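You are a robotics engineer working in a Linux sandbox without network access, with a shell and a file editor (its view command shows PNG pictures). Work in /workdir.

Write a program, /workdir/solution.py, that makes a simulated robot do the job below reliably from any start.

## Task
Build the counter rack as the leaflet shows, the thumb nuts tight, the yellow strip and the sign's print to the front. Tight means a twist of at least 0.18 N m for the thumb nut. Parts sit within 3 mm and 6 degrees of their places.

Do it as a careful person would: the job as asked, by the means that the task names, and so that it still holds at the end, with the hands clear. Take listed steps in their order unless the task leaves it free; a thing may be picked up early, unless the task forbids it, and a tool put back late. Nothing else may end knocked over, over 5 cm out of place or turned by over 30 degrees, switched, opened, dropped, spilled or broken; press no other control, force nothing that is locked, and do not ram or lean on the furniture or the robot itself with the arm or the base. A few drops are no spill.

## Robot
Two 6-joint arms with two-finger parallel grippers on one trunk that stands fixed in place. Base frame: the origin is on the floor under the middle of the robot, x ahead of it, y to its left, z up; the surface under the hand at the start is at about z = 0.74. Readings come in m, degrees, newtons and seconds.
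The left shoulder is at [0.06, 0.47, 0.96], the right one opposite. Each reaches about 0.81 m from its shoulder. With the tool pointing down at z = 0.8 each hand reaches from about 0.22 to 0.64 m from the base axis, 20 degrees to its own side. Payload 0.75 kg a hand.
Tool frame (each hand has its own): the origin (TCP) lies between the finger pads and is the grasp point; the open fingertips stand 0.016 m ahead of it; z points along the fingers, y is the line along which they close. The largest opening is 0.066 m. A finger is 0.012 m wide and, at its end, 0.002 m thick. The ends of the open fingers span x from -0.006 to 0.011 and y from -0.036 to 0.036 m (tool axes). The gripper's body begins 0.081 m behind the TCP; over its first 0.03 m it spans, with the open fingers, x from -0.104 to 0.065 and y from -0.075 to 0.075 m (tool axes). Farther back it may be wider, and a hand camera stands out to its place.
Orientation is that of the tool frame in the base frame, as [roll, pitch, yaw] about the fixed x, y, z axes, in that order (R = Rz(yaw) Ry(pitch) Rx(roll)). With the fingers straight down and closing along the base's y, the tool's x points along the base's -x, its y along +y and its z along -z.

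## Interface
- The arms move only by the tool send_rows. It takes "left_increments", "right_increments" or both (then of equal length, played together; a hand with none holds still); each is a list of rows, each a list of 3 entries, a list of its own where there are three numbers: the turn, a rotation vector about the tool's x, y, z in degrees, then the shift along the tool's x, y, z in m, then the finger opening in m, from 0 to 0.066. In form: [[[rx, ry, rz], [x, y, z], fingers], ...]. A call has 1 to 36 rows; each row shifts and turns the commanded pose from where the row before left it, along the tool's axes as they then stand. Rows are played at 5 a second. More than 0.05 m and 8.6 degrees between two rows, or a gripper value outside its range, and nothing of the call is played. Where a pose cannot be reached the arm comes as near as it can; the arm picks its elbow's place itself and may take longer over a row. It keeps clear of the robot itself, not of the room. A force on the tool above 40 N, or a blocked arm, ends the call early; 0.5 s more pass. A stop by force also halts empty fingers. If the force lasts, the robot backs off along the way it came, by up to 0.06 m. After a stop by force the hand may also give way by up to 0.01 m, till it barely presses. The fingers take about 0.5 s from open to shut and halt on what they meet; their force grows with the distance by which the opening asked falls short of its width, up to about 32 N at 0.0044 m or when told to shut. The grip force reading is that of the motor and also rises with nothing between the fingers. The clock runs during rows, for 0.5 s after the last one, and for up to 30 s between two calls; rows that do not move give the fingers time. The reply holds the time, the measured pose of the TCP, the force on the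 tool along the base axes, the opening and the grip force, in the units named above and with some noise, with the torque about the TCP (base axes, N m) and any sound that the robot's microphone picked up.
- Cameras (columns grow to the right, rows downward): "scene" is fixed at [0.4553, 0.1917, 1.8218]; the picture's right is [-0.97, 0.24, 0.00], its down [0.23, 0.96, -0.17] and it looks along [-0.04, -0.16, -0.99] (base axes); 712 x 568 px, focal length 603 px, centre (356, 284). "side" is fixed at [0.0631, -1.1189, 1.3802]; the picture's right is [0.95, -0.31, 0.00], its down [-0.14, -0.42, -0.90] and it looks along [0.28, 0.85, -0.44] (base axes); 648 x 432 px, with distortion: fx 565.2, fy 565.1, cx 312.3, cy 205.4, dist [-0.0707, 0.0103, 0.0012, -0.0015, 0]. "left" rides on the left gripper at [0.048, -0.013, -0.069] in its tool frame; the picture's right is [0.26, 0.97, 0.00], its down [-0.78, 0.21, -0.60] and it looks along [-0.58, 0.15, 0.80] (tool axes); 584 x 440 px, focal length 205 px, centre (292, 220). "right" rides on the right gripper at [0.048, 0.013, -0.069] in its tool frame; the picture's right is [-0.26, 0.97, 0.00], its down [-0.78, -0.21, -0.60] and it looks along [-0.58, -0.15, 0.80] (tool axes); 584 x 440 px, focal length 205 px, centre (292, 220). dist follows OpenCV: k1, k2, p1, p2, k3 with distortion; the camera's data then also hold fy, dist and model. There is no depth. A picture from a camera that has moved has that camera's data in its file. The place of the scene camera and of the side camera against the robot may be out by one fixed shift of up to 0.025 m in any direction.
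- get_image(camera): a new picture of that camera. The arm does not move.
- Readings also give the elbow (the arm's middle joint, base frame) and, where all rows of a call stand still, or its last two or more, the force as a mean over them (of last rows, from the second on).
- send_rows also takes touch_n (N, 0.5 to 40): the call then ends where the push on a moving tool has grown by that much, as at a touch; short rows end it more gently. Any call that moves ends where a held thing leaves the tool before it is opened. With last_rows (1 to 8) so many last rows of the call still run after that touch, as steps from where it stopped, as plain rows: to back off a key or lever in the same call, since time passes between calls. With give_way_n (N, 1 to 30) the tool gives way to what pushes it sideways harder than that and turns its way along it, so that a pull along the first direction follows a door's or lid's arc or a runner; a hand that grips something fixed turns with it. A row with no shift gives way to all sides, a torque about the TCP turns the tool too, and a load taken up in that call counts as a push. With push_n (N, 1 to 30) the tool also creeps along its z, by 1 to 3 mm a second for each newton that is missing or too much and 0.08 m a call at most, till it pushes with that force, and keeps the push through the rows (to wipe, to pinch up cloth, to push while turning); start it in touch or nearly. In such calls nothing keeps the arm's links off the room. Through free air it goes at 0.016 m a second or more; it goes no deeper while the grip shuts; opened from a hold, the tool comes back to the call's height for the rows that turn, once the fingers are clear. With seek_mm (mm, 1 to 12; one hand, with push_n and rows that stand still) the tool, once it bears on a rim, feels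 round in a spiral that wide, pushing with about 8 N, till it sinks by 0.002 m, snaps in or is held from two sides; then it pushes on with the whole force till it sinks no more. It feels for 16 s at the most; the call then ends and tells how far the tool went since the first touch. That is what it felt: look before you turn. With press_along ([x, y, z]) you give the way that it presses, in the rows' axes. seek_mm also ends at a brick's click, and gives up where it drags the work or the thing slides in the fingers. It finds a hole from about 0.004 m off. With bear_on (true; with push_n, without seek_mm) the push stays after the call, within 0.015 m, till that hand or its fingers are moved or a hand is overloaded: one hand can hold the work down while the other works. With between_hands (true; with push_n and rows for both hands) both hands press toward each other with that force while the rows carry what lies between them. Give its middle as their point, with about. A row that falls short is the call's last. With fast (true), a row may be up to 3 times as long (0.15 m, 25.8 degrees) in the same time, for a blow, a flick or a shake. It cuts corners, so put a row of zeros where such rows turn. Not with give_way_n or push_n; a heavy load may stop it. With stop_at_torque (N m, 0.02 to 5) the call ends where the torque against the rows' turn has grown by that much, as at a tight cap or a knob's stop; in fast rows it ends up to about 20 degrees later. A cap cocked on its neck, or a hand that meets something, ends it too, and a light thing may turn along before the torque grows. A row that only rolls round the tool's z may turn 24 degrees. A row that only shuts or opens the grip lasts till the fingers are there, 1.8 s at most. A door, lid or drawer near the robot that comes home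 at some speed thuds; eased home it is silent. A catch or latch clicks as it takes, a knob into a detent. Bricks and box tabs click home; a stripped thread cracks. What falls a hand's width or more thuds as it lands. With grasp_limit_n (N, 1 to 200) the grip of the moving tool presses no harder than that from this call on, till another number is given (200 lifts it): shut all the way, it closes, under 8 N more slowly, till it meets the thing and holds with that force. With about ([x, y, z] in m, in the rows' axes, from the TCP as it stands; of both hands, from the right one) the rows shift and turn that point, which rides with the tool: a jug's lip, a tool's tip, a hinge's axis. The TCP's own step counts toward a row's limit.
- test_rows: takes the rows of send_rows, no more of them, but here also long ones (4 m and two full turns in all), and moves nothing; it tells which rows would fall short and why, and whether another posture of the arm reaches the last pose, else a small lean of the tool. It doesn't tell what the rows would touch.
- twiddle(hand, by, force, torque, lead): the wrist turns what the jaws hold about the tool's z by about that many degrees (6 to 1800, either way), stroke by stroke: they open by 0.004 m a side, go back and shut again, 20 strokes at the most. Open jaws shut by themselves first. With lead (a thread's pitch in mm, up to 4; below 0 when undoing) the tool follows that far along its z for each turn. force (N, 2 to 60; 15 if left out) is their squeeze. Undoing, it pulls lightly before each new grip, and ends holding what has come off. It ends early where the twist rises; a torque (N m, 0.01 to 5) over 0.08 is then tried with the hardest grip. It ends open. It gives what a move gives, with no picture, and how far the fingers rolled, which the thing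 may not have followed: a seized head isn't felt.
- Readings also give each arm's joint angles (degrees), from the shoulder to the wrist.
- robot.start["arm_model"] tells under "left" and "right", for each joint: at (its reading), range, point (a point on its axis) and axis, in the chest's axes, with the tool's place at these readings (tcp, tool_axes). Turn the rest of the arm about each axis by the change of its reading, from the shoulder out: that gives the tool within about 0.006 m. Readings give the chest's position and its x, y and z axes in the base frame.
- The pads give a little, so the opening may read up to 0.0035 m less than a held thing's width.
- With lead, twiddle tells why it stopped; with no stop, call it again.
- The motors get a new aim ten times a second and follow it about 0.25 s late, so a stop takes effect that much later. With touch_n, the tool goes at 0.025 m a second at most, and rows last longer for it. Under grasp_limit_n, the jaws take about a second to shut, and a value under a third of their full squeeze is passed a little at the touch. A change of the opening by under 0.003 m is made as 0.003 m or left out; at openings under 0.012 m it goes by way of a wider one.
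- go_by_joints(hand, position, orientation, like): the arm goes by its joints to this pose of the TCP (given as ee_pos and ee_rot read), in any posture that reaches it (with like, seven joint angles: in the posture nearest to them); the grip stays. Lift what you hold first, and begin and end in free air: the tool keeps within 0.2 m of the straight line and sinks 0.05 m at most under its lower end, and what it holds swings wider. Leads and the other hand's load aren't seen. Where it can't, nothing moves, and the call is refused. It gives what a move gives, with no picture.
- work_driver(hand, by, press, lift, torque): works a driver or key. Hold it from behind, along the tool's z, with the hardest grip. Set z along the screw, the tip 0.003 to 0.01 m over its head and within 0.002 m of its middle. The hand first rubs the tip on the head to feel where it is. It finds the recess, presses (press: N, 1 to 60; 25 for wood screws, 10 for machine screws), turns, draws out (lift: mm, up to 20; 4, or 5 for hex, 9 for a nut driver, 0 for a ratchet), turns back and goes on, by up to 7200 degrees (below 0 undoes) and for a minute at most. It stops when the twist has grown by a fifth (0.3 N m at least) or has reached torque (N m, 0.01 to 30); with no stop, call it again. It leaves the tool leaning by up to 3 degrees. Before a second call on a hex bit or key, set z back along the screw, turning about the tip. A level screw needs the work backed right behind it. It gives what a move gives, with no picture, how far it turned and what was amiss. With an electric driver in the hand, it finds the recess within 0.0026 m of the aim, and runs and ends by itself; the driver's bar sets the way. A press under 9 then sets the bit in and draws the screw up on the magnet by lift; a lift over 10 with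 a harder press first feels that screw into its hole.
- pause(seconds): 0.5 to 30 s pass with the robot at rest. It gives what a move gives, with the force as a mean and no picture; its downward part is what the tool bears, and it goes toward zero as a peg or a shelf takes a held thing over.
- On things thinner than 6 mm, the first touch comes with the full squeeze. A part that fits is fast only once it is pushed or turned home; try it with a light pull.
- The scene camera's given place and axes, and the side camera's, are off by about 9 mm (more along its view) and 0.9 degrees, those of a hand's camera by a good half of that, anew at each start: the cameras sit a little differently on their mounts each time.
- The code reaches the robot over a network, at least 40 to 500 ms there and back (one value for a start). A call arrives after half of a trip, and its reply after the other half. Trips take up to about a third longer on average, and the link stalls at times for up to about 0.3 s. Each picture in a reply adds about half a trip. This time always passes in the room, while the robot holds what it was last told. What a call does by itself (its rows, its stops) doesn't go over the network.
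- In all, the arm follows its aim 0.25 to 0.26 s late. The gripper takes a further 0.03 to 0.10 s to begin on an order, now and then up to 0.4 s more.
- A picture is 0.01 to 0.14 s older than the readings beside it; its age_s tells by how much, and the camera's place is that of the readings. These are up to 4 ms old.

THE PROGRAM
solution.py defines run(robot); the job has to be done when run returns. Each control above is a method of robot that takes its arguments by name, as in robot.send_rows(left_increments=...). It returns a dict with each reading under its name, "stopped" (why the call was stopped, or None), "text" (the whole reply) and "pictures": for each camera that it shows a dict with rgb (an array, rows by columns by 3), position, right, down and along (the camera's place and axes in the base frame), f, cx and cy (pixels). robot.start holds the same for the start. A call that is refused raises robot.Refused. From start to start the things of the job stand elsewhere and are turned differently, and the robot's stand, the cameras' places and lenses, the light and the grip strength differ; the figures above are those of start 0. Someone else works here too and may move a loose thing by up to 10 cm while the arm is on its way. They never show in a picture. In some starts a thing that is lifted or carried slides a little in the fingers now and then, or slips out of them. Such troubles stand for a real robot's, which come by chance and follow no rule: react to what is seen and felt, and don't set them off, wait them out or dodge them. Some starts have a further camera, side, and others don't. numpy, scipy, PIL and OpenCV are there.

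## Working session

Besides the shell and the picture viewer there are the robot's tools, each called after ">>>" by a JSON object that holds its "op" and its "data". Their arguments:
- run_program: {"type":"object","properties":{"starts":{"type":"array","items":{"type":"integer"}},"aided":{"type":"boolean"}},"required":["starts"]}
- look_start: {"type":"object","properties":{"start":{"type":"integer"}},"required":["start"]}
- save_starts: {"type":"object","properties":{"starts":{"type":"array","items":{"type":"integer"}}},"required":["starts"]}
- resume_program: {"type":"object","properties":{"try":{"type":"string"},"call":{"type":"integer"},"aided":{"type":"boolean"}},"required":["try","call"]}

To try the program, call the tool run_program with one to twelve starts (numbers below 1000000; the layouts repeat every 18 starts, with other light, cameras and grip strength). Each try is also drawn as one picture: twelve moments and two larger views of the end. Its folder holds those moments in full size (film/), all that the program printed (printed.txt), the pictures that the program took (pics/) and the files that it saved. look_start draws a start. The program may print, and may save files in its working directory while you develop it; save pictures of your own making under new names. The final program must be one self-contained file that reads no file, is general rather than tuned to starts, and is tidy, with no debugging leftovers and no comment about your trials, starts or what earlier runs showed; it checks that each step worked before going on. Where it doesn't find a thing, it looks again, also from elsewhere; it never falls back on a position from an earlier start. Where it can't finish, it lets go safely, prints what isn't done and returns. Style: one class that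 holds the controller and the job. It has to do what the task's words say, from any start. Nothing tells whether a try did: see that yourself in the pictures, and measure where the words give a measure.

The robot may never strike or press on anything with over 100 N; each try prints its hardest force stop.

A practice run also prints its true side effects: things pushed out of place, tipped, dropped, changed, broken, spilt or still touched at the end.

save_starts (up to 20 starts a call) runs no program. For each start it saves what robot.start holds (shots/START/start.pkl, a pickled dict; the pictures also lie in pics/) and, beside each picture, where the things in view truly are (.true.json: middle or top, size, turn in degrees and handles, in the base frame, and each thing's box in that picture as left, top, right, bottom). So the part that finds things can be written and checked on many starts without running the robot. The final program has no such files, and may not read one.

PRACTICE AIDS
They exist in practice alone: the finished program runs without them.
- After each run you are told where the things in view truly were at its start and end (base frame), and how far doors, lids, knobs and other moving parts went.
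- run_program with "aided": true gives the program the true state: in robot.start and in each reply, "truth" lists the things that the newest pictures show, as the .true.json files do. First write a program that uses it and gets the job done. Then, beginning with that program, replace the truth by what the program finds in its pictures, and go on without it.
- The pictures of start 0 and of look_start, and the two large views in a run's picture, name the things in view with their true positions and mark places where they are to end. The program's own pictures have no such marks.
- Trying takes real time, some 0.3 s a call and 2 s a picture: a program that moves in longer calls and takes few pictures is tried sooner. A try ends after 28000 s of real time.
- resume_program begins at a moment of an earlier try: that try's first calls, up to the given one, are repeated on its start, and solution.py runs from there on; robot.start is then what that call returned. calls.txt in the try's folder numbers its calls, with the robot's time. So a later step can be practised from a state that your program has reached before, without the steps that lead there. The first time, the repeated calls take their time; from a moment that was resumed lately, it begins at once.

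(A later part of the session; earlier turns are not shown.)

```bash
cd /workdir/src; cat p7_hands.py; cat hook.py
```

```text
    # ---------------------------------------------------------------- handling

    def stance(self, hand, places, grip, opening, rise, ignore, limit=np.inf):
        """Of the places that a part may have, the best one for this grip, with its cost.

        The hand has to be clear of other things there and able to rise.
        """
        tools, best = places @ grip, (limit, None)
        leans = np.arccos(np.clip(-tools[:, 2, 2], -1, 1)) / (30 * DEG) + 4 * np.abs(tools[:, 2, 1])
        for index in np.argsort(leans, kind="stable"):
            if leans[index] >= min(best[0], 2.4):
                break
            q = backward(hand, tools[index])
            cost = leans[index] + 0.3 * (q[5] / np.pi) ** 2 + 0.3 * q[3] ** 2
            lifted = [shift(z=z) @ tools[index] for z in (0, rise / 2, rise)]
            if cost < best[0] and all(reachable(hand, tool) for tool in lifted):
                lifted += [self.raised(hand, tools[index], tools[index][2, 3] + z) for z in (0.06, 0.12)]
                gaps = self.clearances(hand, lifted, opening, [OTHER[hand], *ignore], loaded=False)
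                cost += 30 * np.maximum(0, 0.015 - gaps).sum()
                if gaps.min() > 2 * MM and cost < best[0]:
                    best = cost, places[index]
        return best if best[1] is not None else (np.inf, None)

    def choose_grip(self, hands, part, seats, rise, grips=None):
        """The hand and the grip that suit both the part's place and one of the seats, or None."""
        style, best = STYLES[part.kind], SimpleNamespace(cost=np.inf, hand=None)
        takes = (flat_side_up(part.place) if style.spins is ROUND else part.place) @ style.takes
        if not seats:
            return None
        puts = np.concatenate([seat @ style.spins for seat in seats])
        options = [(cost, np.arccos(np.clip(-(takes @ grip)[:, 2, 2].min(), -1, 1)) / (30 * DEG),
                    np.arccos(np.clip(-(puts @ grip)[:, 2, 2].min(), -1, 1)) / (30 * DEG), grip)
                   for cost, grip in grips or style.grips]
        for cost, least_take, least_put, grip in sorted(options, key=lambda option: sum(option[:3])):
            for hand in hands:
                if cost + least_take + least_put >= best.cost or max(least_take, least_put) > 2.4:
                    break
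                taking, take = self.stance(hand, takes, grip, style.opening, style.lift, [part],
                                           best.cost - cost - least_put)
                if take is not None:
                    putting, put = self.stance(hand, puts, grip, style.opening, rise, [part], best.cost - cost - taking)
                    if put is not None:
                        best = SimpleNamespace(cost=cost + taking + putting, hand=hand, grip=grip, seat=put,
                                               take=inverse(part.place) @ take)
        return best if best.hand else None

    def close_in(self, hand, tool, height):
        """Settles at a height above a pose and comes straight down to it."""
        self.move(hand, shift(z=height) @ tool)
        self.settle(hand, shift(z=height) @ tool, across=MM)
        self.move(hand, tool, 0.04)

    def reach_for(self, hand, part, grip):
        """Brings the open fingers round a part, after a look at it from just above."""
        style, tool = STYLES[part.kind], part.place @ grip
        self.make_room(hand, tool[:3, 3])
        self.travel(hand, self.raised(hand, tool, tool[2, 3] + style.hover), style.opening)
        found = self.find([part], self.look(hand), 3.5, 0 if style.spins is ROUND and part.place[2, 2] > 0.9 else 2)
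        if not found.seen:
            self.forget(part)
            raise RuntimeError("the %s isn't where it was" % part.kind)
        part.place = found.place
        self.close_in(hand, part.place @ grip, 0.012)

    def check_grip(self, hand, part):
        if not 0.45 < self.opening(hand) / STYLES[part.kind].width < 1 + 0.005 / STYLES[part.kind].width:
            self.arms[hand].held = None
            self.forget(part)
            raise RuntimeError("the fingers don't hold the %s" % part.kind)

    def pick(self, part, choice):
        """Takes a part with the chosen grip, lifts it and checks how it sits in the fingers."""
        hand, arm = choice.hand, self.arms[choice.hand]
        self.reach_for(hand, part, choice.take @ choice.grip)
        local = inverse(self.tool(hand)) @ part.place @ choice.take
        self.set_grip(hand, 0)
        self.check_grip(hand, part)
        arm.held, arm.hold = part, shift(y=-apply(local, apply(choice.grip, PINCH))[1]) @ local
        part.carrier = None
        self.rise(hand, STYLES[part.kind].lift, 0.05)
        self.check_grip(hand, part)
        self.check_hold(hand, self.look(hand), 1.5)

    def forget(self, part):
        """Notes that a part, and what it stood on, have to be looked for."""
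        part.examined = (part.carrier or part).examined = False
        if part.kind == "nut":
            self.parts = without(self.parts, [part])

    def lose_part(self, hand):
        part, self.arms[hand].held = self.arms[hand].held, None
        if part is not None:
            self.forget(part)

    def check_hold(self, hand, view, wide=1.0):
        """Measures with the hand's own camera how the held part sits in the fingers; gives the doubt left."""
        arm, fits = self.arms[hand], []
        guess = view.tool @ arm.hold
        basis = spread(guess, view.tool @ pose(PINCH), *STYLES[arm.held.kind].play)
        for scale in (wide, 4):
            fits.append(locate([view], arm.held.outline, guess, scale * basis, self.others(hand, [arm.held])))
            if fits[-1].share > 0.55:
                break
        found = max(fits, key=lambda option: option.merit - option.strain)
        if found.count < 15 or found.share < 0.4:
            return 2 * basis
        arm.hold = inverse(view.tool) @ found.place
        return found.doubt

    def post_watcher(self, hand, rack, seat):
        """Brings the other hand to where its camera sees the held part go onto its seat, if there is such a place."""
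        arm, self.watcher, self.watched = self.arms[hand], OTHER[hand], None
        entry, feet = STYLES[arm.held.kind].entry, STYLES[arm.held.kind].feet
        marks = np.vstack([apply(seat, feet + (entry + z) * UP) for z in (0.004, arm.held.points[:, 2].max() / 2)])
        around = apply(rack[0].place, [(*socket, PLATE) for socket in SOCKETS] if len(rack) > 1 else PLATE * UP)
        self.reserved = [solid for z in (0, entry + 0.04)
                         for solid in arm_solids(hand, shift(z=z) @ seat @ inverse(arm.hold))]
        try:
            goal = self.vantage(self.watcher, marks, 0.27 if len(rack) > 1 else 0.2, 0, 40, [arm.held, hand], 0, around)
        except RuntimeError:
            return
        finally:
            self.reserved = []
        self.travel(self.watcher, goal, OPEN)
        self.watched = self.find(rack, self.look(self.watcher, (5, 1.2)), 4, 1.5)
        if not self.watched.seen:
            raise RuntimeError("the rack isn't where it was")

    def watch(self, rack, part, doubt):
        """Measures with the watching hand's camera where a part is against the rack; gives its twist, or None."""
        view = self.look(self.watcher, (0.3, 0.1))
        reference = self.find(rack, view, 1, 0.3, self.watched.place)
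        if reference.seen:
            self.watched = reference
        elif reference.count > 150 * reference.share:
            raise RuntimeError("the rack isn't where it was")
        guess, screens = reference.change @ part.place, moved(reference.change, self.others(view.hand, [part]))
        found = locate([view], part.outline, guess, doubt, screens)
        return to_twist(inverse(guess) @ found.place) if found.count >= 15 and found.share >= 0.4 else None

    def measure(self, hand, rack, doubt):
        """Updates how the held part sits in the fingers and where the rack is, from one or both cameras."""
        arm, view = self.arms[hand], self.look(hand)
        own = self.check_hold(hand, view)
        found, part = self.sight(rack, view, doubt, doubt / 4), arm.held
        part.place = self.tool(hand) @ arm.hold
        if self.watched is not None:
            own = combined(own, spread(part.place, part.place, 0.4, 0.4))
            both = combined(own, adjoint(part.place, found.place) @ found.doubt, spread(part.place, part.place, 0.5, 0.1))
            twist = self.watch(rack, part, both)
            if twist is not None:
                seen_at = part.place @ from_twist(twist)
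                arm.hold = arm.hold @ from_twist(own @ own.T @ np.linalg.solve(both @ both.T, twist))
                part.place = self.tool(hand) @ arm.hold
                self.shift_parts(self.with_load(self.base), part.place @ inverse(seen_at))
                return
        if not found.seen:
            raise RuntimeError("the %s can't be seen against the rack" % part.kind)

    def miss(self, part, seat):
        """How far a part's feet are beside and above their places, and how far it is tilted."""
        feet, local = STYLES[part.kind].feet, inverse(seat) @ part.place
        offsets = apply(local, feet) - feet
        return norm(offsets[:, :2]).max(), offsets[:, 2].max(), tilt_of(local)

    def lower(self, hand, depths, slack):
        """Lowers the tool to one depth after another till it stays behind by this much; tells whether it does."""
        start = self.planned(hand)
        for depth in depths:
            self.move(hand, shift(z=-depth) @ start, 0.03, rest=2)
            if self.tool(hand)[2, 3] > start[2, 3] - depth + slack:
                return True
        return False

    def insert(self, hand, rack, local):
        """Lowers the held part onto its seat, which is given in the frame of the rack's first part.

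        If the part stays up on a rim, it is lifted and tried a little to one side.
        """
        arm, part = self.arms[hand], self.arms[hand].held
        style = STYLES[part.kind]

        def over(seat, height):
            return shift(z=style.entry + height) @ rack[0].place @ seat @ inverse(arm.hold)

        high = self.raised(hand, over(local, 0.01), over(local, 0.03)[2, 3])
        self.travel(hand, high, other_stays=self.watched is not None)
        for aside in SEARCH:
            seat = shift(*aside) @ local
            self.measure(hand, rack, 1.5 if any(aside) else 4)
            for _ in range(4):
                self.move(hand, over(seat, 0.005), 0.05)
                self.settle(hand, over(seat, 0.005), arm.hold[:3, 3], angle=0.5 * DEG)
                self.measure(hand, rack, 1)
                beside, _, tilt = self.miss(part, rack[0].place @ seat)
                if beside < 1.1 * MM and tilt < 1.5 * DEG:
                    break
            start = self.planned(hand)
            self.lower(hand, (0.014, style.entry + 0.007), 0.005)
            self.measure(hand, rack, 1)
            _, above, tilt = self.miss(part, rack[0].place @ seat)
            if above < 2.5 * MM and tilt < 2.5 * DEG:
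                return
            self.move(hand, self.raised(hand, start, start[2, 3] + 0.008), 0.05)
        raise RuntimeError("the %s doesn't go into its place" % part.kind)

    def let_go(self, hand, rise=0.05):
        arm = self.arms[hand]
        self.relax(hand)
        part, arm.held = arm.held, None
        part.place = self.tool(hand) @ arm.hold
        self.set_grip(hand, STYLES[part.kind].opening)
        if rise:
            self.rise(hand, rise)

    def set_down(self, hand, seat):
        """Puts the held part down on a flat spot."""
        arm, part = self.arms[hand], self.arms[hand].held
        tool = seat @ inverse(arm.hold)
        self.make_room(hand, seat[:3, 3])
        self.travel(hand, self.raised(hand, tool, tool[2, 3] + 0.03))
        self.check_hold(hand, self.look(hand))
        self.move(hand, shift(z=0.012) @ seat @ inverse(arm.hold))
        self.move(hand, shift(z=-0.005) @ seat @ inverse(arm.hold), 0.03, rest=2)
        self.let_go(hand)
        part.place, part.examined = seat, False

    def free_spots(self, part, room):
        """Spots on the table and in the fitted pan with this much room round them."""
        spots = self.table_spots[distances(self.table_spots, footprints(without(self.parts, [part])), 1) > room]
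        if self.pan.fitted and room < 0.05:
            inside = apply(self.pan.place, grid((-0.04, -0.02, 0, 0.02, 0.04), (-0.05, -0.02), [PAN_FLOOR]))
            nuts = solids_of(without(self.of_kind("nut"), [part]))
            spots = np.vstack([inside[distances(inside, nuts, 1) > 0.035], spots])
        return spots

import pickle, time, os, traceback
np.set_printoptions(precision=4, suppress=True, linewidth=170)
NAMES={'rack base':'base','top pan':'pan','rack post':'post','thumb nut':'nut','wire guard':'guard','price sign':'sign','post board':'post board','sign board':'sign board'}
def tw(M): t=to_twist(M); return np.r_[t[:3]*1e3,t[3:]/DEG].round(1)
class Spy:
    def __init__(s,robot): s.r=robot; s.start=robot.start; s.Refused=robot.Refused; s.n=0; s.calls=[]; s.truth=robot.start.get('truth'); s.t=0
    def __getattr__(s,name):
        def call(**kw):
            s.n+=1
            try: r=getattr(s.r,name)(**kw)
            except s.Refused as e:
                s.log('REFUSED',name,e); raise
            if r.get('truth'): s.truth=r['truth']
            s.t=r.get('t',s.t)
            s.calls.append((s.n,name,kw,{k:v for k,v in r.items() if k not in('pictures',)}))
            if r.get('stopped'): s.log('STOP',name,r['stopped'][:150])
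            ex=[k for k in r if not k.startswith(('left_','right_','chest')) and k not in('t','stopped','text','pictures','truth','taken') and 'allow' not in k and not k.startswith('stop')]
            if ex: s.log('EXTRA',name,str({k:r[k] for k in ex})[:300])
            return r
        return call
    def log(s,*a):
        with open('log.txt','a') as f: print('[%d]'%s.n,*a,file=f)
DEV=[None]; _locate=locate; _joined=joined
def joined(parts):
    o=_joined(parts)
    if len(parts)>1: o.__name__=parts[0].kind.replace(' ','')+'+'
    return o
def locate(views,outline,place,basis,solids=()):
    f=_locate(views,outline,place,basis,solids); s=DEV[0]; name=outline.__name__.replace('_outline','')
    if not s.quiet:
        s.log('  fit',views[0].__dict__.get('hand'),name,f.count,round(f.share,2),'strain',round(f.strain,1),tw(inverse(place)@f.place),'sd',(norm(f.doubt[:3])*1e3).round(1))
        for v in views: s.draw(v,[(outline,f.place)],name,solids)
    return f
_find_stud=find_stud
def find_stud(view,near):
    p=_find_stud(view,near); s=DEV[0]; s.log('  stud',((p-near)*1e3).round(1)); u=project(view,p).astype(int)
    im=cv2.resize(view.rgb[max(0,u[1]-30):u[1]+30,max(0,u[0]-30):u[0]+30,::-1],None,fx=5,fy=5,interpolation=cv2.INTER_CUBIC)
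    for q in project(view,ring(p,2.4*MM,ANY,8)[:,:3]): cv2.circle(im,tuple(((q-np.maximum(u-30,0)+.5)*5).astype(int)),1,(0,255,0),-1)
    cv2.imwrite('s%03d.jpg'%view.n,im); return p
def quietly(name):
    def call(s,*a):
        q,s.quiet=s.quiet,True
        try: return getattr(RackBuilder,name)(s,*a)
        finally: s.quiet=q
    return call
class Dev(RackBuilder):
    def __init__(s,robot):
        super().__init__(Spy(robot)); s.views=[]; s.quiet=False; s.log=s.robot.log; DEV[0]=s
    calibrate=quietly('calibrate'); spot_flats=quietly('spot_flats')
    def look(s,hand,*a):
        v=super().look(hand,*a)
        s.views.append(dict(n=s.robot.n,hand=hand,camera=v.camera,tool=v.tool,joints=v.joints,opening=v.opening,focal=v.focal,centre=v.centre,doubt=v.doubt,
            parts=[(p.kind,p.place.copy()) for p in s.parts],hold={h:(a.held.kind,a.hold.copy()) if a.held else None for h,a in s.arms.items()},tools={h:s.tool(h) for h in HANDS},truth=s.robot.truth))
        v.n=s.robot.n
        return v
    def settle(s,hand,goal,point=PINCH,**kw):
        n=s.robot.n; e0=apply(s.tool(hand),point)-apply(goal,point); ok=super().settle(hand,goal,point,**kw)
        s.log('settle',hand,ok,s.robot.n-n,(e0*1e3).round(1),'->',((apply(s.tool(hand),point)-apply(goal,point))*1e3).round(1),tw(s.tool(hand)@inverse(goal))[3:]); return ok
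    def survey(s):
        try: super().survey()
        finally: s.log('SURVEY edge',s.table_edge,'leaflet',s.leaflet.place[:2,3],[(p.kind,s.err(p)) for p in s.parts if p.kind in FLAT or p.kind=='nut'])
    def err(s,p):
        c=apply(p.place,(p.points.min(0)+p.points.max(0))/2); T=s.true(p.kind,c)
        if not T: return c.round(3).tolist()
        return ((c-T[0][0])*1e3).round().astype(int).tolist()+([round(wrap(heading(p.place[:3,0])-T[0][1]*DEG)/DEG)] if p.kind not in('nut','post') else [])
    def examine_nut(s,nut):
        if nut.examined: return
        try: quietly('examine_nut')(s,nut)
        finally: s.log('nut examined',nut.examined,s.err(nut),'tilt',round(tilt_of(nut.place)/DEG),s.true('nut',nut.place[:3,3]))
    def pick(s,part,c):
        t=part.place@c.take@c.grip; u=c.seat@c.grip
        s.log('PICK',part.kind,c.hand,'cost %.1f'%c.cost,'lean',round(180-tilt_of(t)/DEG),round(180-tilt_of(u)/DEG),(backward(c.hand,t)/DEG).round(),(backward(c.hand,u)/DEG).round(),'to',c.seat[:3,3])
        super().pick(part,c); s.log('  held',tw(s.arms[c.hand].hold@c.grip),'open',s.opening(c.hand),s.true(part.kind,part.place[:3,3]))
    def post_watcher(s,hand,rack,seat):
        super().post_watcher(hand,rack,seat); t=s.tool(OTHER[hand]); s.log('WATCHER',s.watched is not None,apply(t,LENS)-seat[:3,3],round(180-tilt_of(t)/DEG))
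    def miss(s,part,seat):
        m=super().miss(part,seat); s.log('miss',part.kind,tw(inverse(seat)@part.place),'TRUE',s.true_rel(part)); return m
    def true_rel(s,part):
        ref='pan' if part.kind in('nut','sign') else 'base'; B=s.true(ref); T=s.true(part.kind,part.place[:3,3])
        if not(B and T): return None
        M=shift(*B[0][0][:2],TABLE)@turn(2,B[0][1]*DEG)
        return (apply(inverse(M),T[0][0])*1e3).round(1),'tilt',T[0][2],'yaw',round(wrap((T[0][1]-B[0][1])*DEG)/DEG),T[0][3]
    def slide_base(s,route):
        r=super().slide_base(route); s.log('SLID',s.err(s.base),len(route),r,s.base.place[:2,3],round(heading(s.base.place[:3,0])/DEG)); return r
    def choose_sockets(s,places):
        c,P=super().choose_sockets(places); s.log('PINS',c,len(places),[(p.socket,round(180-tilt_of(p.tools[0])/DEG),round(float(p.merit),2)) for p in P.values()]); return c,P
    def regrip(s,hand,nut):
        if s.robot.truth: s.picture(hand)
        s.log('  regrip z',(s.tool(hand)[:3,3]-nut.place[:3,3]).round(4),'F',s.reading[hand+'_wrist_force'],'T',s.reading[hand+'_wrist_torque'][2],s.true_rel(nut)); super().regrip(hand,nut)
    def dip(s,hand,top,depths):
        r=super().dip(hand,top,depths); s.robot.truth and s.picture(hand)
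        s.log('DIP top',(top[:3,3]*1e3).round(1),'rest',((r-top)[:3,3]*1e3).round(1),'F',s.reading[hand+'_wrist_force'],s.true_rel(s.arms[hand].held)); return r
    def twist(s,hand):
        t=super().twist(hand); s.log('  twist %.2f'%t,round(s.read_joints(hand)[5]/DEG,1)); return t
    def attempt(s,name,step):
        if s.only and name not in s.only: return True
        s.log('=====',name,'t',s.robot.t,'cpu',round(time.process_time()))
        def wrapped():
            try: step()
            except Exception as e: s.log('FAULT',e,[f.name for f in traceback.extract_tb(e.__traceback__)][1:]); raise
        ok=super().attempt(name,wrapped); s.checkpoint(name.replace(' ','')); s.dump(); return ok
    def recover(s):
        s.faults+=1
        if s.faults>s.max_faults: raise KeyboardInterrupt
        super().recover()
    only=None; faults=0; max_faults=5
    def draw(s,view,items,name,solids=()):
        im=cv2.resize((255*(view.rgb[...,::-1]/255.)**.7).astype(np.uint8),None,fx=2,fy=2,interpolation=cv2.INTER_CUBIC)
        for outline,place in items:
            _,px,_=edges_in(view,outline,place,solids)
            for u in px[in_sight(view,px)]: cv2.circle(im,tuple((((u+.5)*2-.5)*16).round().astype(int)),14,(0,255,0),-1,cv2.LINE_AA,4)
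        cv2.imwrite('v%03d_%s.jpg'%(getattr(view,'n',0),name.replace(' ','')),im,[1,80])
    def true(s,kind,near=None):
        T=[t for t in s.robot.truth or [] if NAMES.get(t['name'])==kind]
        if near is not None: T=sorted(T,key=lambda t:norm(np.array(t['centre'][:2])-near[:2]))[:1]
        return [(t['centre'],t.get('yaw'),t.get('tilt'),t.get('foot_top_z')) for t in T]
    def state(s,hand,note=''):
        r=s.reading; s.log(note,hand,'tcp',s.tool(hand)[:3,3],'F',r.get(hand+'_mean force',r[hand+'_wrist_force']),'T',r[hand+'_wrist_torque'],'open',r[hand+'_opening'],r[hand+'_gripper_force'],'lag',((s.arms[hand].aim-s.read_joints(hand))/DEG).round(1))
    def checkpoint(s,name):
        st={k:v for k,v in s.__dict__.items() if k not in('robot','reading','views','log','only','faults','max_faults')}
        parts=s.parts+[a.held for a in s.arms.values() if a.held]
        for p in parts: p.outline=None
        pickle.dump(st,open('ck_%s.pkl'%name,'wb'))
        for p in parts: p.outline=KINDS[p.kind][0]
        s.log('CHECKPOINT',name)
    def restore(s,path):
        s.__dict__.update(pickle.load(open(path,'rb')))
        for p in s.parts:
            q=make_part(p.kind,p.place); p.outline,p.solids,p.points=q.outline,q.solids,q.points
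    def dump(s):
        pickle.dump(s.views,open('views.pkl','wb')); pickle.dump(s.robot.calls,open('calls.pkl','wb'))
def run(robot):
    d=Dev(robot); t=time.time()
    try: experiment(d)
    except (Exception,KeyboardInterrupt):
        print(traceback.format_exc()[-600:])
    finally: d.dump(); print('real',round(time.time()-t),'cpu',round(time.process_time()),'calls',d.robot.n)
```

```bash
cd /workdir/src; cat p8_job.py p9_tail.py xa.py xb.py
```

```text
    # ---------------------------------------------------------------- placing the base

    def socket_grips(self, hand, places):
        """The best grips on each socket of the base, with the tool's poses as far as it can follow the places."""
        for socket in SOCKETS:
            options = []
            for yaw, lean in grid(np.arange(0, 360, 30) * DEG, np.array([0, 12, -12, 24, -24, 36, -36, 48, -48]) * DEG):
                grip = gripping((*socket, SOCKET_GRIP), yaw, lean)
                tools = list(takewhile(lambda tool: reachable(hand, shift(z=0.025) @ tool, REACH - 0.005),
                                       (place @ grip for place in places)))
                if len(tools) > 1 and self.clearances(hand, tools[:1], SOCKET_OPENING, [OTHER[hand]]) > 3 * MM:
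                    gaps = self.clearances(hand, tools, SOCKET_OPENING, [self.base, OTHER[hand]])
                    rolls = np.abs(np.diff([backward(hand, tool)[5] for tool in tools[:1] + tools]))
                    count = int(np.cumprod((gaps > 0.006) & (rolls < 1)).sum())
                    merit = 30 * min(gaps[:max(count, 1)].min(), 0.02) - abs(lean)
                    options.append(SimpleNamespace(socket=socket, grip=grip, tools=tools[:count], merit=merit))
            yield from sorted(options, key=lambda option: -len(option.tools) - 4 * option.merit)[:8]

    def choose_sockets(self, places):
        """How many of the places the base can be taken through, and by which grips: with both hands, else with one."""
        grips, best = {hand: list(self.socket_grips(hand, places)) for hand in HANDS}, (1, 0, {})
        for left, right in product(*grips.values()):
            if left.socket[0] != right.socket[0] and min(len(left.tools), len(right.tools)) >= best[0]:
                apart = [a[1, 3] > b[1, 3] + 0.05 and distances(
                    np.vstack([apply(a, BODY_POINTS), forearm_points("left", a)]), arm_solids("right", b)).min() > 0.02
                    for a, b in zip(left.tools, right.tools)]
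                merit = left.merit + right.merit + 0.3 * (left.socket[1] != right.socket[1])
                best = max(best, (int(np.cumprod(apart).sum()), merit, {"left": left, "right": right}),
                           key=lambda option: option[:2])
        if best[0] < 2:
            best = max([best] + [(min(len(grip.tools), 8), grip.merit, {hand: grip})
                                 for hand in HANDS for grip in grips[hand]], key=lambda option: option[:2])
        return best[0], best[2]

    def slide_base(self, route):
        """Takes the base by its sockets as far along a route as one grip allows; tells whether it could.

        Two hands lift it a little, so that its feet don't catch on the table's edge.
        """
        places = [level(self.base.place, TABLE)] + [lying_at(state) for state in route]
        count, grips = self.choose_sockets(places)
        if count < 2:
            return False
        paths, lift = {}, shift(z=0.014 if len(grips) > 1 else 0)
        for hand, choice in grips.items():
            self.travel(hand, self.raised(hand, choice.tools[0], choice.tools[0][2, 3] + 0.06), SOCKET_OPENING,
                        other_stays=bool(paths))
            if not self.sight([self.base], self.look(hand), 7, 3).seen:
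                raise RuntimeError("the base isn't where it was")
            error = pose((self.base.place @ choice.grip - choice.tools[0])[:3, 3])
            self.close_in(hand, error @ choice.tools[0], 0.022)
            paths[hand] = [self.arms[hand].goal] + [backward(hand, lift @ error @ tool) for tool in choice.tools[:count]]
        self.send({hand: self.rows_still(hand, 2, 0) for hand in grips})
        if min(map(self.opening, grips)) < SOCKET_RADIUS:
            raise RuntimeError("the fingers don't hold the base")
        self.follow(paths, 0.05, rest=2)
        for _ in range(2):
            for hand in grips:
                self.arms[hand].bias += 0.8 * (self.arms[hand].goal - self.joints(hand))
            self.play({hand: [self.aim_for(hand, self.arms[hand].goal)] for hand in grips}, rest=2)
        for hand in grips:
            self.arms[hand].bias[1:] = 0
        self.follow({hand: self.straight(hand, inverse(lift) @ self.planned(hand)) for hand in grips}, 0.02, rest=2)
        self.shift_parts(self.with_load(self.base), places[count - 1] @ inverse(self.base.place))
        for hand in grips:
            self.arms[hand].bias = np.zeros(6)
            self.relax(hand)
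        self.send({hand: self.rows_still(hand, 2, SOCKET_OPENING) for hand in grips})
        for hand in reversed(grips):
            self.rise(hand, 0.05)
            self.park(hand, other_stays=True)
        return True

    def place_base(self):
        """Slides and turns the base until it faces the robot with all its studs in reach."""
        for _ in range(6):
            self.examine(self.base)
            route = base_route(self.base.place, without(self.parts, self.with_load(self.base)), self.table_edge)
            if not route or not self.slide_base(route):
                break
            self.survey()
        self.examine(self.base)
        if abs(wrap(heading(self.base.place[:3, 0]) - FACING)) > 20 * DEG:
            raise RuntimeError("the base doesn't come to face the front")
        for hand, socket in zip(STUD_HANDS, SOCKETS):
            self.stud_seat(hand, self.base.place @ shift(*socket, SEAT + POST_SHOULDER))

    # ---------------------------------------------------------------- fitting the parts

    def holder(self, kind):
        return next((hand for hand, arm in self.arms.items() if arm.held and arm.held.kind == kind), None)

    def mount(self, part, rack, local):
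        """Takes a part to its seat on the rack, lets go of it and checks that it stands there."""
        style, hand = STYLES[part.kind], self.holder(part.kind)
        if hand is None:
            self.examine(part.carrier or part)
            if part is self.sign:
                self.examine(part)
            choice = self.choose_grip(HANDS, part, [rack[0].place @ local], style.entry + 0.012)
            if choice is None:
                raise RuntimeError("there is no grip for the %s" % part.kind)
            self.pick(part, choice)
            hand = choice.hand
        arm = self.arms[hand]
        seat = self.stance(hand, rack[0].place @ local @ style.spins, inverse(arm.hold), style.opening,
                           style.entry + 0.006, [part])[1]
        if seat is None:
            raise RuntimeError("the %s can't be brought to its place as it is held" % part.kind)
        local = inverse(rack[0].place) @ seat
        self.post_watcher(hand, rack, seat)
        self.insert(hand, rack, local)
        self.let_go(hand)
        part.carrier = self.base
        if self.watched is None:
            self.watcher, self.watched = hand, self.find(rack, self.look(hand), 2, 0.5)
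        twist = self.watch(rack, part, spread(part.place, part.place, (0.8, 0.8, 1), (1.5, 1.5, 0.5)))
        if twist is None:
            raise RuntimeError("the %s isn't seen in its place" % part.kind)
        part.place = part.place @ from_twist(twist)
        _, above, tilt = self.miss(part, rack[0].place @ local)
        if above > 3 * MM or tilt > 3.5 * DEG:
            raise RuntimeError("the %s doesn't stand straight in its place" % part.kind)
        part.place, part.fitted = rack[0].place @ local, True

    def loose(self, kind):
        """The parts of a kind that aren't fitted yet: first one that is held, then from left to right."""
        return sorted((part for part in self.of_kind(kind) if not part.fitted),
                      key=lambda part: (all(arm.held is not part for arm in self.arms.values()),
                                        part.carrier is not self.base, -part.place[1, 3]))

    def fit_guard(self):
        self.mount(self.guard, [self.base], shift(0, PEGS[0][1], SEAT))

    def fit_post(self, socket):
        self.mount(self.loose("post")[0], [self.base], shift(*socket, SEAT))

    def fit_pan(self):
        posts = self.of_kind("post")
        studs = np.array([apply(inverse(self.base.place) @ post.place, (0, 0, POST_TOP)) for post in posts])
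        self.mount(self.pan, [self.base] + posts, shift(*studs[:, :2].mean(0), SEAT + POST_SHOULDER))

    def fit_sign(self):
        self.mount(self.sign, [self.pan], shift(0, SLOT_Y, PAN_FLOOR))

    # ---------------------------------------------------------------- the thumb nuts

    def stud_seat(self, hand, hole):
        """The pose of a nut that has just slipped onto the stud in a hole, tilted as little as the hand's reach demands."""
        foot = hole[:3, 3] + (POST_TOP - POST_SHOULDER - STYLES["nut"].entry) * UP
        for tilt in range(0, 10):
            seat = pointing(hand, foot, 0, tilt * DEG) @ turn(0, np.pi)
            if reachable(hand, shift(z=0.012) @ seat @ turn(2, np.pi) @ NUT_GRIP, REACH - 0.003):
                return seat
        raise RuntimeError("a stud is out of reach")

    def handy(self, hands, nut, place, rack=(), lean=0):
        """Whether one of these hands can take a nut at this place at this lean, even with the rack built."""
        style, gone, limit = STYLES["nut"], [nut] + self.loose("post") * (lean == 0), 0.8 if lean == 0 else 2.2
        self.reserved = list(rack)
        found = any(self.stance(hand, flat_side_up(place) @ ROUND, nut_grip(side * lean), style.opening, 0.045, gone,
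                                limit)[1] is not None for hand in hands for side in {1, -1 if lean else 1})
        self.reserved = []
        return found

    def move_nut(self, hands, nut, rack=()):
        """Stands a nut where it is handy for one of these hands, or else takes it a step towards that."""
        spots = [spot for spot in self.free_spots(nut, 0.045) if distances(spot[None], rack)[0] > 0.03]
        for takers, attitude, lean in ((hands, 0, 0), (HANDS, 0, 0), (HANDS, 90, 45), (HANDS, 180, 135)):
            seats = [place for spot in spots for place in resting_poses(spot, NUT_RADIUS, NUT_HEIGHT)
                     if abs(tilt_of(place) - attitude * DEG) < DEG and self.handy(takers, nut, place, rack, lean)]
            choice = self.choose_grip(HANDS, nut, seats, 0.012)
            if choice:
                self.pick(nut, choice)
                return self.set_down(choice.hand, choice.seat)
        raise RuntimeError("there is no grip for a nut")

    def sort_nuts(self):
        """Stands up the nuts that have fallen over, and takes those away that the rack would overshadow."""
        route = base_route(self.base.place, without(self.parts, [self.base] + self.of_kind("nut")), self.table_edge)
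        rack = moved(lying_at(route[-1]) if route else self.base.place,
                     [box((0, 0, 0.08), (HALF_LENGTH + 0.01, HALF_DEPTH + 0.01, 0.08))])
        if self.holder("nut"):
            self.put_aside(self.holder("nut"))
        if len(self.of_kind("nut")) < 4:
            raise RuntimeError("a nut isn't found")
        for nut in self.of_kind("nut"):
            for _ in range(5):
                self.examine_nut(nut)
                if tilt_of(nut.place) < 8 * DEG and self.handy(HANDS, nut, nut.place, rack):
                    break
                self.move_nut(HANDS, nut, rack)

    def fetch_nut(self, hand, seat):
        """Gets an upright nut into a hand from above; rights it or hands it on by way of a free spot if need be."""
        holder = self.holder("nut")
        if holder == hand and tilt_of(self.arms[hand].hold @ NUT_GRIP) < 8 * DEG:
            return None
        if holder:
            self.put_aside(holder)
        if not self.loose("nut"):
            raise RuntimeError("no nut is found")
        nut = min(self.loose("nut"), key=lambda part: norm(part.place[:3, 3] - SHOULDER[hand]))
        for _ in range(5):
            self.examine_nut(nut)
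            choice = self.choose_grip([hand], nut, [seat], 0.01, [(0, NUT_GRIP)])
            if choice and tilt_of(nut.place) < 8 * DEG:
                return self.pick(nut, choice)
            self.move_nut([hand], nut)
        raise RuntimeError("the nut doesn't come to stand upright")

    def put_aside(self, hand):
        """Sets the held part down on a free spot of the table."""
        arm = self.arms[hand]
        spots = self.free_spots(arm.held, 0.03 + norm(arm.held.points[:, :2]).max())
        seats = np.array([pose(spot) @ spin for spot in spots for spin in ROUND[::2]])
        seat = self.stance(hand, seats, inverse(arm.hold), STYLES[arm.held.kind].opening, 0.02, [arm.held])[1]
        if seat is None:
            raise RuntimeError("there is no room to put the %s down" % arm.held.kind)
        self.set_down(hand, seat)

    def regrip(self, hand, nut):
        """Lets go of the nut on its stud, rolls the wrist back, grips again and presses down lightly."""
        arm, tool = self.arms[hand], nut.place @ NUT_GRIP
        goal = backward(hand, shift(z=np.clip(self.tool(hand)[2, 3] - tool[2, 3] - MM, 0, 0.004)) @ tool)
        arm.goal, arm.way = np.r_[goal[:5], arm.goal[5]], np.zeros(6)
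        rows = self.rows_along({hand: [self.aim_for(hand, arm.goal)]})[hand] + self.rows_still(hand, 1)
        rows += self.rows_still(hand, 1, STYLES["nut"].opening)
        rows += self.rows_roll(hand, -STROKE / 2 - arm.goal[5], 23.5 * DEG) + self.rows_still(hand, 1)
        rows += self.rows_still(hand, 2, 0)
        rows += self.rows_along({hand: [self.pressing_aim(hand, -4 * UP)]})[hand] + self.rows_still(hand, 1)
        self.send({hand: rows})
        self.check_grip(hand, nut)

    def twist(self, hand):
        return self.reading[hand + "_wrist_torque"] @ -self.tool(hand)[:3, 2]

    def draw_tight(self, hand):
        """Turns the gripped nut on in small steps; tells whether the twist has reached its due."""
        twist = 0
        for step in range(30):
            angle = (3 if twist > TIGHT - 0.1 else 6) * DEG
            self.send({hand: self.rows_roll(hand, angle, 3.1 * DEG) + self.rows_still(hand, 1)})
            twist = self.twist(hand)
            if twist > TIGHT or (step > 8 and twist < TIGHT / 2):
                break
        return twist > TIGHT

    def tighten(self, hand, nut):
        """Runs the nut down its stud stroke by stroke and tightens it."""
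        floor = self.pan.place[2, 3] + PAN_FLOOR
        for _ in range(15):
            self.regrip(hand, nut)
            free = self.send({hand: self.rows_roll(hand, STROKE, 12 * DEG)}, stop_at_torque=0.1)
            nut.place = shift(z=-min(PITCH * STROKE / (2 * np.pi), nut.place[2, 3] - floor)) @ nut.place
            if not free:
                self.regrip(hand, nut)
                if self.draw_tight(hand):
                    return
        self.forget(nut)
        raise RuntimeError("the nut turns without drawing tight")

    def look_past(self, hand, top, height):
        """A view of a stud's top from above, with the held nut drawn back as far as that takes."""
        arm = self.arms[hand]
        for back in np.arange(0, 0.04, 0.003):
            tool = top @ inverse(arm.hold) @ shift(-back)
            tool = self.raised(hand, tool, tool[2, 3] + height)
            if not hidden(top[None, :3, 3], apply(tool, LENS), moved(tool @ arm.hold, NUT_SOLIDS), 0.007)[0]:
                break
        self.travel(hand, tool)
        return self.look(hand)

    def dip(self, hand, top, depths):
        """Lowers the held nut onto a stud's top and beyond; gives the pose at which it comes to rest."""
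        arm = self.arms[hand]
        over = shift(z=0.005) @ top @ inverse(arm.hold)
        self.move(hand, over, 0.05)
        self.settle(hand, over, arm.hold[:3, 3], across=0.5 * MM)
        self.lower(hand, 0.005 + np.array(depths), 0.003)
        return self.tool(hand) @ arm.hold

    def slip_on(self, hand, top):
        """Slips the held nut over a stud; gives where the stud's top is.

        A first touch with the nut's rim tells the level at which the nut would only lie on the stud.
        """
        arm, view = self.arms[hand], self.look_past(hand, top, 0.055)
        self.check_hold(hand, view)
        found = self.sight([self.pan], view, 4, 1)
        if not found.seen:
            raise RuntimeError("the top pan isn't where it was")
        top = pose(find_stud(view, apply(found.change, top[:3, 3])), top[:3, :3])
        rim = 0.007 * arm.hold[1, :3]
        touch = apply(self.dip(hand, top @ pose(rim), (0.005, 0.009)), -rim)
        if abs(touch[2] - top[2, 3]) > 0.005:
            raise RuntimeError("the nut doesn't meet the stud")
        top[2, 3] = touch[2]
        for aside in SEARCH[:1] + SEARCH:
            self.move(hand, shift(z=0.008) @ self.tool(hand), 0.05)
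            top[:3, 3] = find_stud(self.look_past(hand, top, 0.03), top[:3, 3])
            if 2.2 * MM < top[2, 3] - self.dip(hand, shift(*aside) @ top, [0.007])[2, 3] < 6 * MM:
                return top
        raise RuntimeError("the nut doesn't slip onto the stud")

    def start_nut(self, hand, seat):
        """Puts a nut on a stud and leaves the open fingers round it."""
        arm, entry = self.arms[hand], shift(z=STYLES["nut"].entry)
        self.fetch_nut(hand, seat)
        nut = arm.held
        seat = self.stance(hand, seat @ ROUND, inverse(arm.hold), STYLES["nut"].opening, 0.008, [nut])[1]
        if seat is None:
            raise RuntimeError("the nut can't be brought to its stud as it is held")
        self.make_room(hand, seat[:3, 3])
        seat = inverse(entry) @ self.slip_on(hand, entry @ seat)
        self.let_go(hand, 0)
        nut.place, nut.carrier = shift(*(NUT_HEAD * (UP - seat[:3, 2]))) @ seat, self.base
        self.move(hand, nut.place @ NUT_GRIP, 0.03)
        view = self.look(hand)
        if not any(self.find([nut], view, 1.5, 0, guess).seen for guess in (level(seat), seat)):
            self.forget(nut)
            raise RuntimeError("the nut doesn't stay on the stud")
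        return nut

    def fit_nut(self, hand, socket):
        """Puts a nut on a stud, unless one sits there from before, and screws it down."""
        seat = self.stud_seat(hand, self.pan.place @ shift(*socket))
        nut = next((part for part in self.loose("nut") if part is not self.arms[hand].held
                    and norm((part.place - seat)[:2, 3]) < 0.008 and part.place[2, 3] > self.pan.place[2, 3]), None)
        if nut is None:
            nut = self.start_nut(hand, seat)
        else:
            seat = self.stance(hand, seat @ ROUND, NUT_GRIP, STYLES["nut"].opening, 0.008, [nut])[1]
            if seat is None:
                raise RuntimeError("the nut can't be turned on its stud")
            nut.place = pose(nut.place[:3, 3], seat[:3, :3])
            self.reach_for(hand, nut, NUT_GRIP)
            nut.carrier = self.base
        self.tighten(hand, nut)
        self.relax(hand)
        self.set_grip(hand, STYLES["nut"].opening)
        self.rise(hand, 0.05)
        nut.place, nut.fitted = self.pan.place @ shift(*socket, PAN_FLOOR), True

    # ---------------------------------------------------------------- the job

    def recover(self):
        """Draws both hands up from whatever they are at, and looks at the table anew."""
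        for hand, arm in self.arms.items():
            self.relax(hand)
            if arm.held is None and self.tool(hand)[2, 3] < 0.95:
                self.set_grip(hand, min(OPEN, self.opening(hand) + 0.012) if self.opening(hand) > 0.002 else 0)
            if self.tool(hand)[2, 3] < 1:
                self.rise(hand, 0.05)
        if self.scene_fix is not None:
            self.survey()

    def attempt(self, name, step):
        """Does a step, with a fresh look at the table after each fault; tells whether it worked."""
        for tries in range(5):
            try:
                if tries:
                    self.recover()
                step()
                return True
            except (RuntimeError, self.robot.Refused) as fault:
                print("%s: %s" % (name, fault))
        return False

    def steps(self):
        return ([("finding the parts", self.get_bearings), ("sorting the nuts", self.sort_nuts),
                 ("the base", self.place_base), ("the guard", self.fit_guard)]
                + [("post %d" % (k + 1), partial(self.fit_post, socket)) for k, socket in enumerate(SOCKETS)]
                + [("the top pan", self.fit_pan)]
                + [("nut %d" % (k + 1), partial(self.fit_nut, *stud)) for k, stud in enumerate(zip(STUD_HANDS, SOCKETS))]
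                + [("the sign", self.fit_sign)])

    def withdraw(self):
        for hand, arm in self.arms.items():
            if arm.held:
                self.put_aside(hand)
            self.park(hand)

    def build(self):
        undone = list(dropwhile(lambda step: self.attempt(*step), self.steps()))
        self.attempt("clearing the hands", self.withdraw)
        print("Not done: " + ", ".join(name for name, _ in undone) if undone else "The rack is built.")


def run(robot):
    RackBuilder(robot).build()
def experiment(s): s.build()
def experiment(s):
    s.restore('/workdir/runs/025_start14/ck_thetoppan.pkl')
    s.only=['nut 1','nut 2','nut 3','nut 4','the sign','clearing the hands']; s.build()
```

```bash
cd /workdir/runs/028_start14; grep -E "regrip|twist|FAULT|=====|DIP|STOP" log.txt | cut -c1-210 | awk '{ if ($2=="twist") printf "%s ", $3; else print }' | head -150
```

```text
[0] ===== nut 1 t 0 cpu 0
[37] DIP top [404.  194.8 893.4] rest [ 1.7 -1.  -1.9] F [0.0, 0.7, 10.9] (array([-100.1,   53.8,  170. ]), 'tilt', 1, 'yaw', 164, [0.894, 0.925])
[47] DIP top [399.4 190.8 891.5] rest [ 0.4 -1.2 -4. ] F [3.8, -5.2, 15.4] (array([-94.2,  48.7, 165. ]), 'tilt', 0, 'yaw', 164, [0.89, 0.921])
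[52]   regrip z [ 0.0004 -0.0001  0.0336] F [-10.0, 9.1, -2.7] T 0.06 (array([-95.2,  48.7, 165. ]), 'tilt', 0, 'yaw', 164, [0.89, 0.921])
[55]   regrip z [-0.0002  0.0005  0.0338] F [5.1, -3.8, 19.0] T 0.04 (array([-95.2,  47.7, 164. ]), 'tilt', 0, 'yaw', -136, [0.889, 0.92])
[58]   regrip z [-0.0003  0.001   0.0342] F [0.8, -0.7, 15.0] T 0.07 (array([-95.2,  47.7, 164. ]), 'tilt', 0, 'yaw', -75, [0.888, 0.919])
[61]   regrip z [-0.0005  0.0009  0.0346] F [-2.1, 1.6, 14.9] T 0.02 (array([-95.2,  47.7, 163. ]), 'tilt', 0, 'yaw', -15, [0.887, 0.918])
[64]   regrip z [-0.0004  0.0007  0.0349] F [2.2, -0.5, 17.5] T 0.05 (array([-95.2,  46.7, 162. ]), 'tilt', 0, 'yaw', 46, [0.886, 0.918])
[67]   regrip z [-0.0006  0.0009  0.0353] F [0.4, 1.5, 14.6] T 0.07 (array([-96.2,  46.7, 161. ]), 'tilt', 0, 'yaw', 106, [0.886, 0.917])
[70]   regrip z [-0.0005  0.0007  0.0352] F [2.3, -1.0, 16.4] T 0.13 (array([-95.2,  46.7, 160. ]), 'tilt', 0, 'yaw', 167, [0.885, 0.916])
[73]   regrip z [-0.0008  0.0005  0.0347] F [1.2, -0.2, 15.2] T 0.01 (array([-95.2,  46.7, 160. ]), 'tilt', 0, 'yaw', -132, [0.884, 0.915])
[75] STOP send_rows stopped in row 8 (left hand): the torque grew by the amount asked; the commanded pose is now the measured one
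[76]   regrip z [-0.0009 -0.0002  0.035 ] F [4.3, -3.5, 3.8] T -0.15 (array([-95.2,  46.7, 159. ]), 'tilt', 0, 'yaw', 144, [0.884, 0.915])
0.27 0.27 0.32 [83] ===== nut 2 t 800.8 cpu 8
[118] DIP top [308.5 186.4 892.7] rest [ 1.7 -0.6 -0.4] F [-0.2, -1.1, 12.2] (array([-90., -43., 169.]), 'tilt', 1, 'yaw', -100, [0.894, 0.925])
[125] DIP top [304.1 190.8 892.2] rest [ 2.4 -2.5  0.1] F [3.2, -5.0, 21.1] (array([-94.8, -47.4, 169. ]), 'tilt', 1, 'yaw', -101, [0.894, 0.925])
[132] DIP top [305.8 191.6 892.2] rest [ 2.7 -2.5  0.3] F [2.7, -3.4, 19.5] (array([-95.6, -44.7, 169. ]), 'tilt', 1, 'yaw', -102, [0.894, 0.925])
[138] DIP top [308.3 191.  892.2] rest [ 3.  -2.5  0.2] F [3.0, -3.9, 21.5] (array([-95.5, -42.7, 169. ]), 'tilt', 1, 'yaw', -102, [0.894, 0.925])
[144] DIP top [305.5 191.5 892.2] rest [ 2.3 -2.6  0. ] F [3.0, -5.1, 21.8] (array([-95.7, -46.7, 169. ]), 'tilt', 1, 'yaw', -102, [0.894, 0.925])
[153] DIP top [307.3 189.4 892.2] rest [-0.  -0.2 -3.6] F [2.0, -3.8, 17.0] (array([-93.8, -45.4, 165. ]), 'tilt', 2, 'yaw', -101, [0.89, 0.921])
[158]   regrip z [-0.0003  0.0002  0.0341] F [6.9, -8.0, -0.6] T -0.01 (array([-94.8, -45.4, 166. ]), 'tilt', 2, 'yaw', -101, [0.89, 0.922])
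[161]   regrip z [-0.0018  0.001   0.0337] F [-0.2, -0.6, 15.3] T 0.07 (array([-93.9, -48.4, 165. ]), 'tilt', 0, 'yaw', -40, [0.889, 0.92])
[164]   regrip z [-0.0017  0.0011  0.0337] F [1.0, -0.5, 16.3] T 0.13 (array([-94.9, -48.4, 164. ]), 'tilt', 0, 'yaw', 21, [0.888, 0.919])
[167]   regrip z [-0.0016  0.0017  0.0334] F [0.9, -1.5, 17.2] T 0.15 (array([-93.9, -49.4, 163. ]), 'tilt', 0, 'yaw', 82, [0.887, 0.918])
[170]   regrip z [-0.0016  0.0013  0.0337] F [1.3, -1.9, 17.2] T 0.08 (array([-93.9, -48.4, 162. ]), 'tilt', 0, 'yaw', 142, [0.886, 0.918])
[173]   regrip z [-0.0014  0.001   0.034 ] F [1.3, -0.5, 17.2] T 0.12 (array([-94.9, -49.4, 161. ]), 'tilt', 0, 'yaw', -157, [0.886, 0.917])
[176]   regrip z [-0.0017  0.0012  0.034 ] F [1.1, -0.7, 15.1] T 0.07 (array([-94.9, -50.4, 160. ]), 'tilt', 0, 'yaw', -98, [0.885, 0.916])
[179]   regrip z [-0.0007  0.0008  0.0341] F [2.1, -2.6, 16.8] T 0.05 (array([-93.9, -48.4, 160. ]), 'tilt', 0, 'yaw', -37, [0.884, 0.915])
[181] STOP send_rows stopped in row 8 (left hand): the torque grew by the amount asked; the commanded pose is now the measured one
[182]   regrip z [-0.0028  0.0009  0.0347] F [-0.9, -0.1, 4.9] T -0.21 (array([-94.8, -47.4, 160. ]), 'tilt', 0, 'yaw', -112, [0.884, 0.915])
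0.28 0.18 0.24 0.21 0.26 0.25 0.27 0.25 0.32 [195] ===== nut 3 t 1059.2 cpu 15
[213] DIP top [394.    7.7 893.8] rest [ 0.5  0.4 -1.9] F [8.5, 11.8, 0.1] (array([ 90.,  42., 170.]), 'tilt', 5, 'yaw', -165, [0.893, 0.927])
[223] DIP top [398.    2.4 892. ] rest [ 1.3  0.8 -1.1] F [3.4, 4.5, 4.6] (array([ 95.,  47., 168.]), 'tilt', 5, 'yaw', -165, [0.891, 0.926])
[232] DIP top [397.7   1.1 892. ] rest [ 2.9  1.6 -1. ] F [8.4, 13.1, 13.7] (array([ 96.8,  47.3, 169. ]), 'tilt', 6, 'yaw', -166, [0.891, 0.926])
[239] DIP top [400.3   1.1 892. ] rest [ 0.6 -0.3 -0.8] F [-4.9, -6.3, 2.4] (array([ 97.,  49., 169.]), 'tilt', 6, 'yaw', -165, [0.892, 0.926])
[247] DIP top [396.8   1.5 892. ] rest [ 1.2  1.4 -0.6] F [3.0, 3.1, 11.5] (array([ 96.8,  43.3, 169. ]), 'tilt', 6, 'yaw', -166, [0.892, 0.926])
[255] DIP top [400.6   4.1 892. ] rest [ 0.6  0.3 -3.1] F [13.6, 20.5, 1.8] (array([ 94.,  49., 166.]), 'tilt', 5, 'yaw', -165, [0.889, 0.923])
[260]   regrip z [-0.0008 -0.0021  0.0378] F [-9.3, -14.2, -3.1] T 0.02 (array([ 93.,  50., 165.]), 'tilt', 0, 'yaw', -166, [0.89, 0.921])
[263]   regrip z [-0.0017 -0.004   0.0408] F [9.1, 13.6, 18.4] T 0.05 (array([ 95.,  49., 165.]), 'tilt', 1, 'yaw', -104, [0.889, 0.92])
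[266]   regrip z [-0.0009 -0.004   0.0398] F [8.7, 13.1, 18.1] T 0.05 (array([ 96.,  50., 164.]), 'tilt', 1, 'yaw', -43, [0.888, 0.919])
[269]   regrip z [-0.0017 -0.0043  0.0394] F [1.7, 0.6, 12.6] T 0.02 (array([ 97.,  49., 163.]), 'tilt', 1, 'yaw', 20, [0.887, 0.919])
[272]   regrip z [-0.0014 -0.0038  0.0394] F [0.5, -0.2, 12.0] T 0.09 (array([ 97.,  49., 162.]), 'tilt', 1, 'yaw', 79, [0.886, 0.918])
[275]   regrip z [-0.0018 -0.0036  0.0398] F [-4.1, -5.8, 10.9] T 0.03 (array([ 97.,  50., 161.]), 'tilt', 1, 'yaw', 144, [0.886, 0.917])
[278]   regrip z [-0.0014 -0.0032  0.041 ] F [8.3, 13.1, 18.6] T 0.04 (array([ 96.,  49., 160.]), 'tilt', 1, 'yaw', -158, [0.885, 0.916])
[279] FAULT the fingers don't hold the nut ['fit_nut', 'tighten', 'regrip', 'regrip', 'check_grip']
[292]   regrip z [-0.0027 -0.0038  0.0311] F [14.0, 19.9, 1.5] T 0.03 (array([ 93.,  46., 161.]), 'tilt', 2, 'yaw', -161, [0.885, 0.917])
[294] STOP send_rows stopped in row 21 (right hand): the torque grew by the amount asked; the commanded pose is now the measured one
[295]   regrip z [ 0.0017 -0.0064  0.0315] F [5.0, 8.7, 3.4] T -0.06 (array([ 96.8,  45.3, 160. ]), 'tilt', 1, 'yaw', -23, [0.884, 0.916])
0.07 0.10 0.12 0.11 0.12 0.11 0.18 0.20 0.20 0.21 0.23 0.16 0.23 0.18 0.22 0.22 0.26 0.25 0.29 0.29 0.27 0.22 0.29 0.24 0.24 0.27 0.28 0.30 [327] ===== nut 4 t 1342.9 cpu 19
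[344] DIP top [297.9  -1.  892.7] rest [ 1.5  1.4 -1.4] F [2.1, 3.8, 8.5] (array([ 97.1, -53.7, 169. ]), 'tilt', 1, 'yaw', -91, [0.894, 0.925])
[353] DIP top [303.1  -1.4 891.5] rest [ 1.5  2.1 -0.1] F [-1.3, -1.3, 7.2] (array([ 97.2, -48.7, 169. ]), 'tilt', 1, 'yaw', -91, [0.893, 0.925])
[360] DIP top [303.5  -0.9 891.5] rest [ 1.6  1.8 -0.1] F [3.3, 7.4, 15.7] (array([ 96.2, -48.7, 169. ]), 'tilt', 1, 'yaw', -91, [0.894, 0.925])
[367] DIP top [308.7   2.2 891.5] rest [0.9 0.6 0. ] F [-4.1, -9.0, 7.0] (array([ 95.3, -43.7, 169. ]), 'tilt', 1, 'yaw', -91, [0.894, 0.925])
[378] DIP top [304.8   5.7 891.5] rest [ 0.8 -0.5 -3.9] F [4.3, 7.6, 14.7] (array([ 92.2, -47.6, 165. ]), 'tilt', 1, 'yaw', -91, [0.89, 0.921])
[383]   regrip z [-0.0002 -0.0001  0.0351] F [-8.1, -15.7, -1.9] T -0.03 (array([ 92.2, -47.6, 166. ]), 'tilt', 1, 'yaw', -91, [0.89, 0.921])
[386]   regrip z [-0.0017 -0.0017  0.0333] F [2.7, 7.2, 16.4] T 0.03 (array([ 94.2, -48.7, 165. ]), 'tilt', 0, 'yaw', -30, [0.889, 0.92])
[389]   regrip z [-0.0014 -0.001   0.0341] F [-2.3, -4.9, 12.3] T 0.03 (array([ 95.2, -48.7, 164. ]), 'tilt', 0, 'yaw', 32, [0.888, 0.919])
[392]   regrip z [-0.0011 -0.0008  0.0355] F [-1.0, 0.0, 16.9] T 0.0 (array([ 95.2, -47.7, 163. ]), 'tilt', 0, 'yaw', 94, [0.887, 0.918])
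[395]   regrip z [-0.0013 -0.0009  0.036 ] F [3.4, 8.8, 18.5] T 0.02 (array([ 94.2, -48.7, 162. ]), 'tilt', 0, 'yaw', 155, [0.887, 0.918])
[398]   regrip z [-0.0014 -0.0008  0.0372] F [3.0, 7.5, 17.4] T 0.04 (array([ 95.2, -47.7, 161. ]), 'tilt', 0, 'yaw', -144, [0.886, 0.917])
[401]   regrip z [-0.001  -0.0001  0.0397] F [0.7, 1.8, 18.1] T 0.0 (array([ 96.2, -47.7, 160. ]), 'tilt', 1, 'yaw', -84, [0.885, 0.916])
[404]   regrip z [-0.0009 -0.0006  0.0397] F [-4.8, -8.7, 12.4] T 0.04 (array([ 95.2, -47.7, 160. ]), 'tilt', 0, 'yaw', -22, [0.884, 0.915])
[406] STOP send_rows stopped in row 6 (right hand): the torque grew by the amount asked; the commanded pose is now the measured one
[407]   regrip z [ 0.001  -0.0035  0.0405] F [2.5, 6.6, 4.5] T -0.09 (array([ 93.1, -49.6, 160. ]), 'tilt', 0, 'yaw', -78, [0.884, 0.915])
0.14 0.10 0.17 0.15 0.18 0.23 0.20 0.25 0.29 0.29 0.08 [420]   regrip z [ 0.0038 -0.004   0.0381] F [-0.4, -4.8, 16.7] T 0.08 (array([ 94.2, -48.7, 159. ]), 'tilt', 0, 'yaw', -116, [0.884, 0.915])
[422] STOP send_rows stopped in row 3 (right hand): the torque grew by the amount asked; the commanded pose is now the measured one
[423]   regrip z [ 0.0033 -0.0002  0.0385] F [4.6, 8.4, 2.2] T -0.2 (array([ 94.2, -48.7, 159. ]), 'tilt', 0, 'yaw', -118, [0.884, 0.915])
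0.23 0.32 [429] ===== the sign t 1575.7 cpu 21
[547] ===== clearing the hands t 1755.0 cpu 53
```

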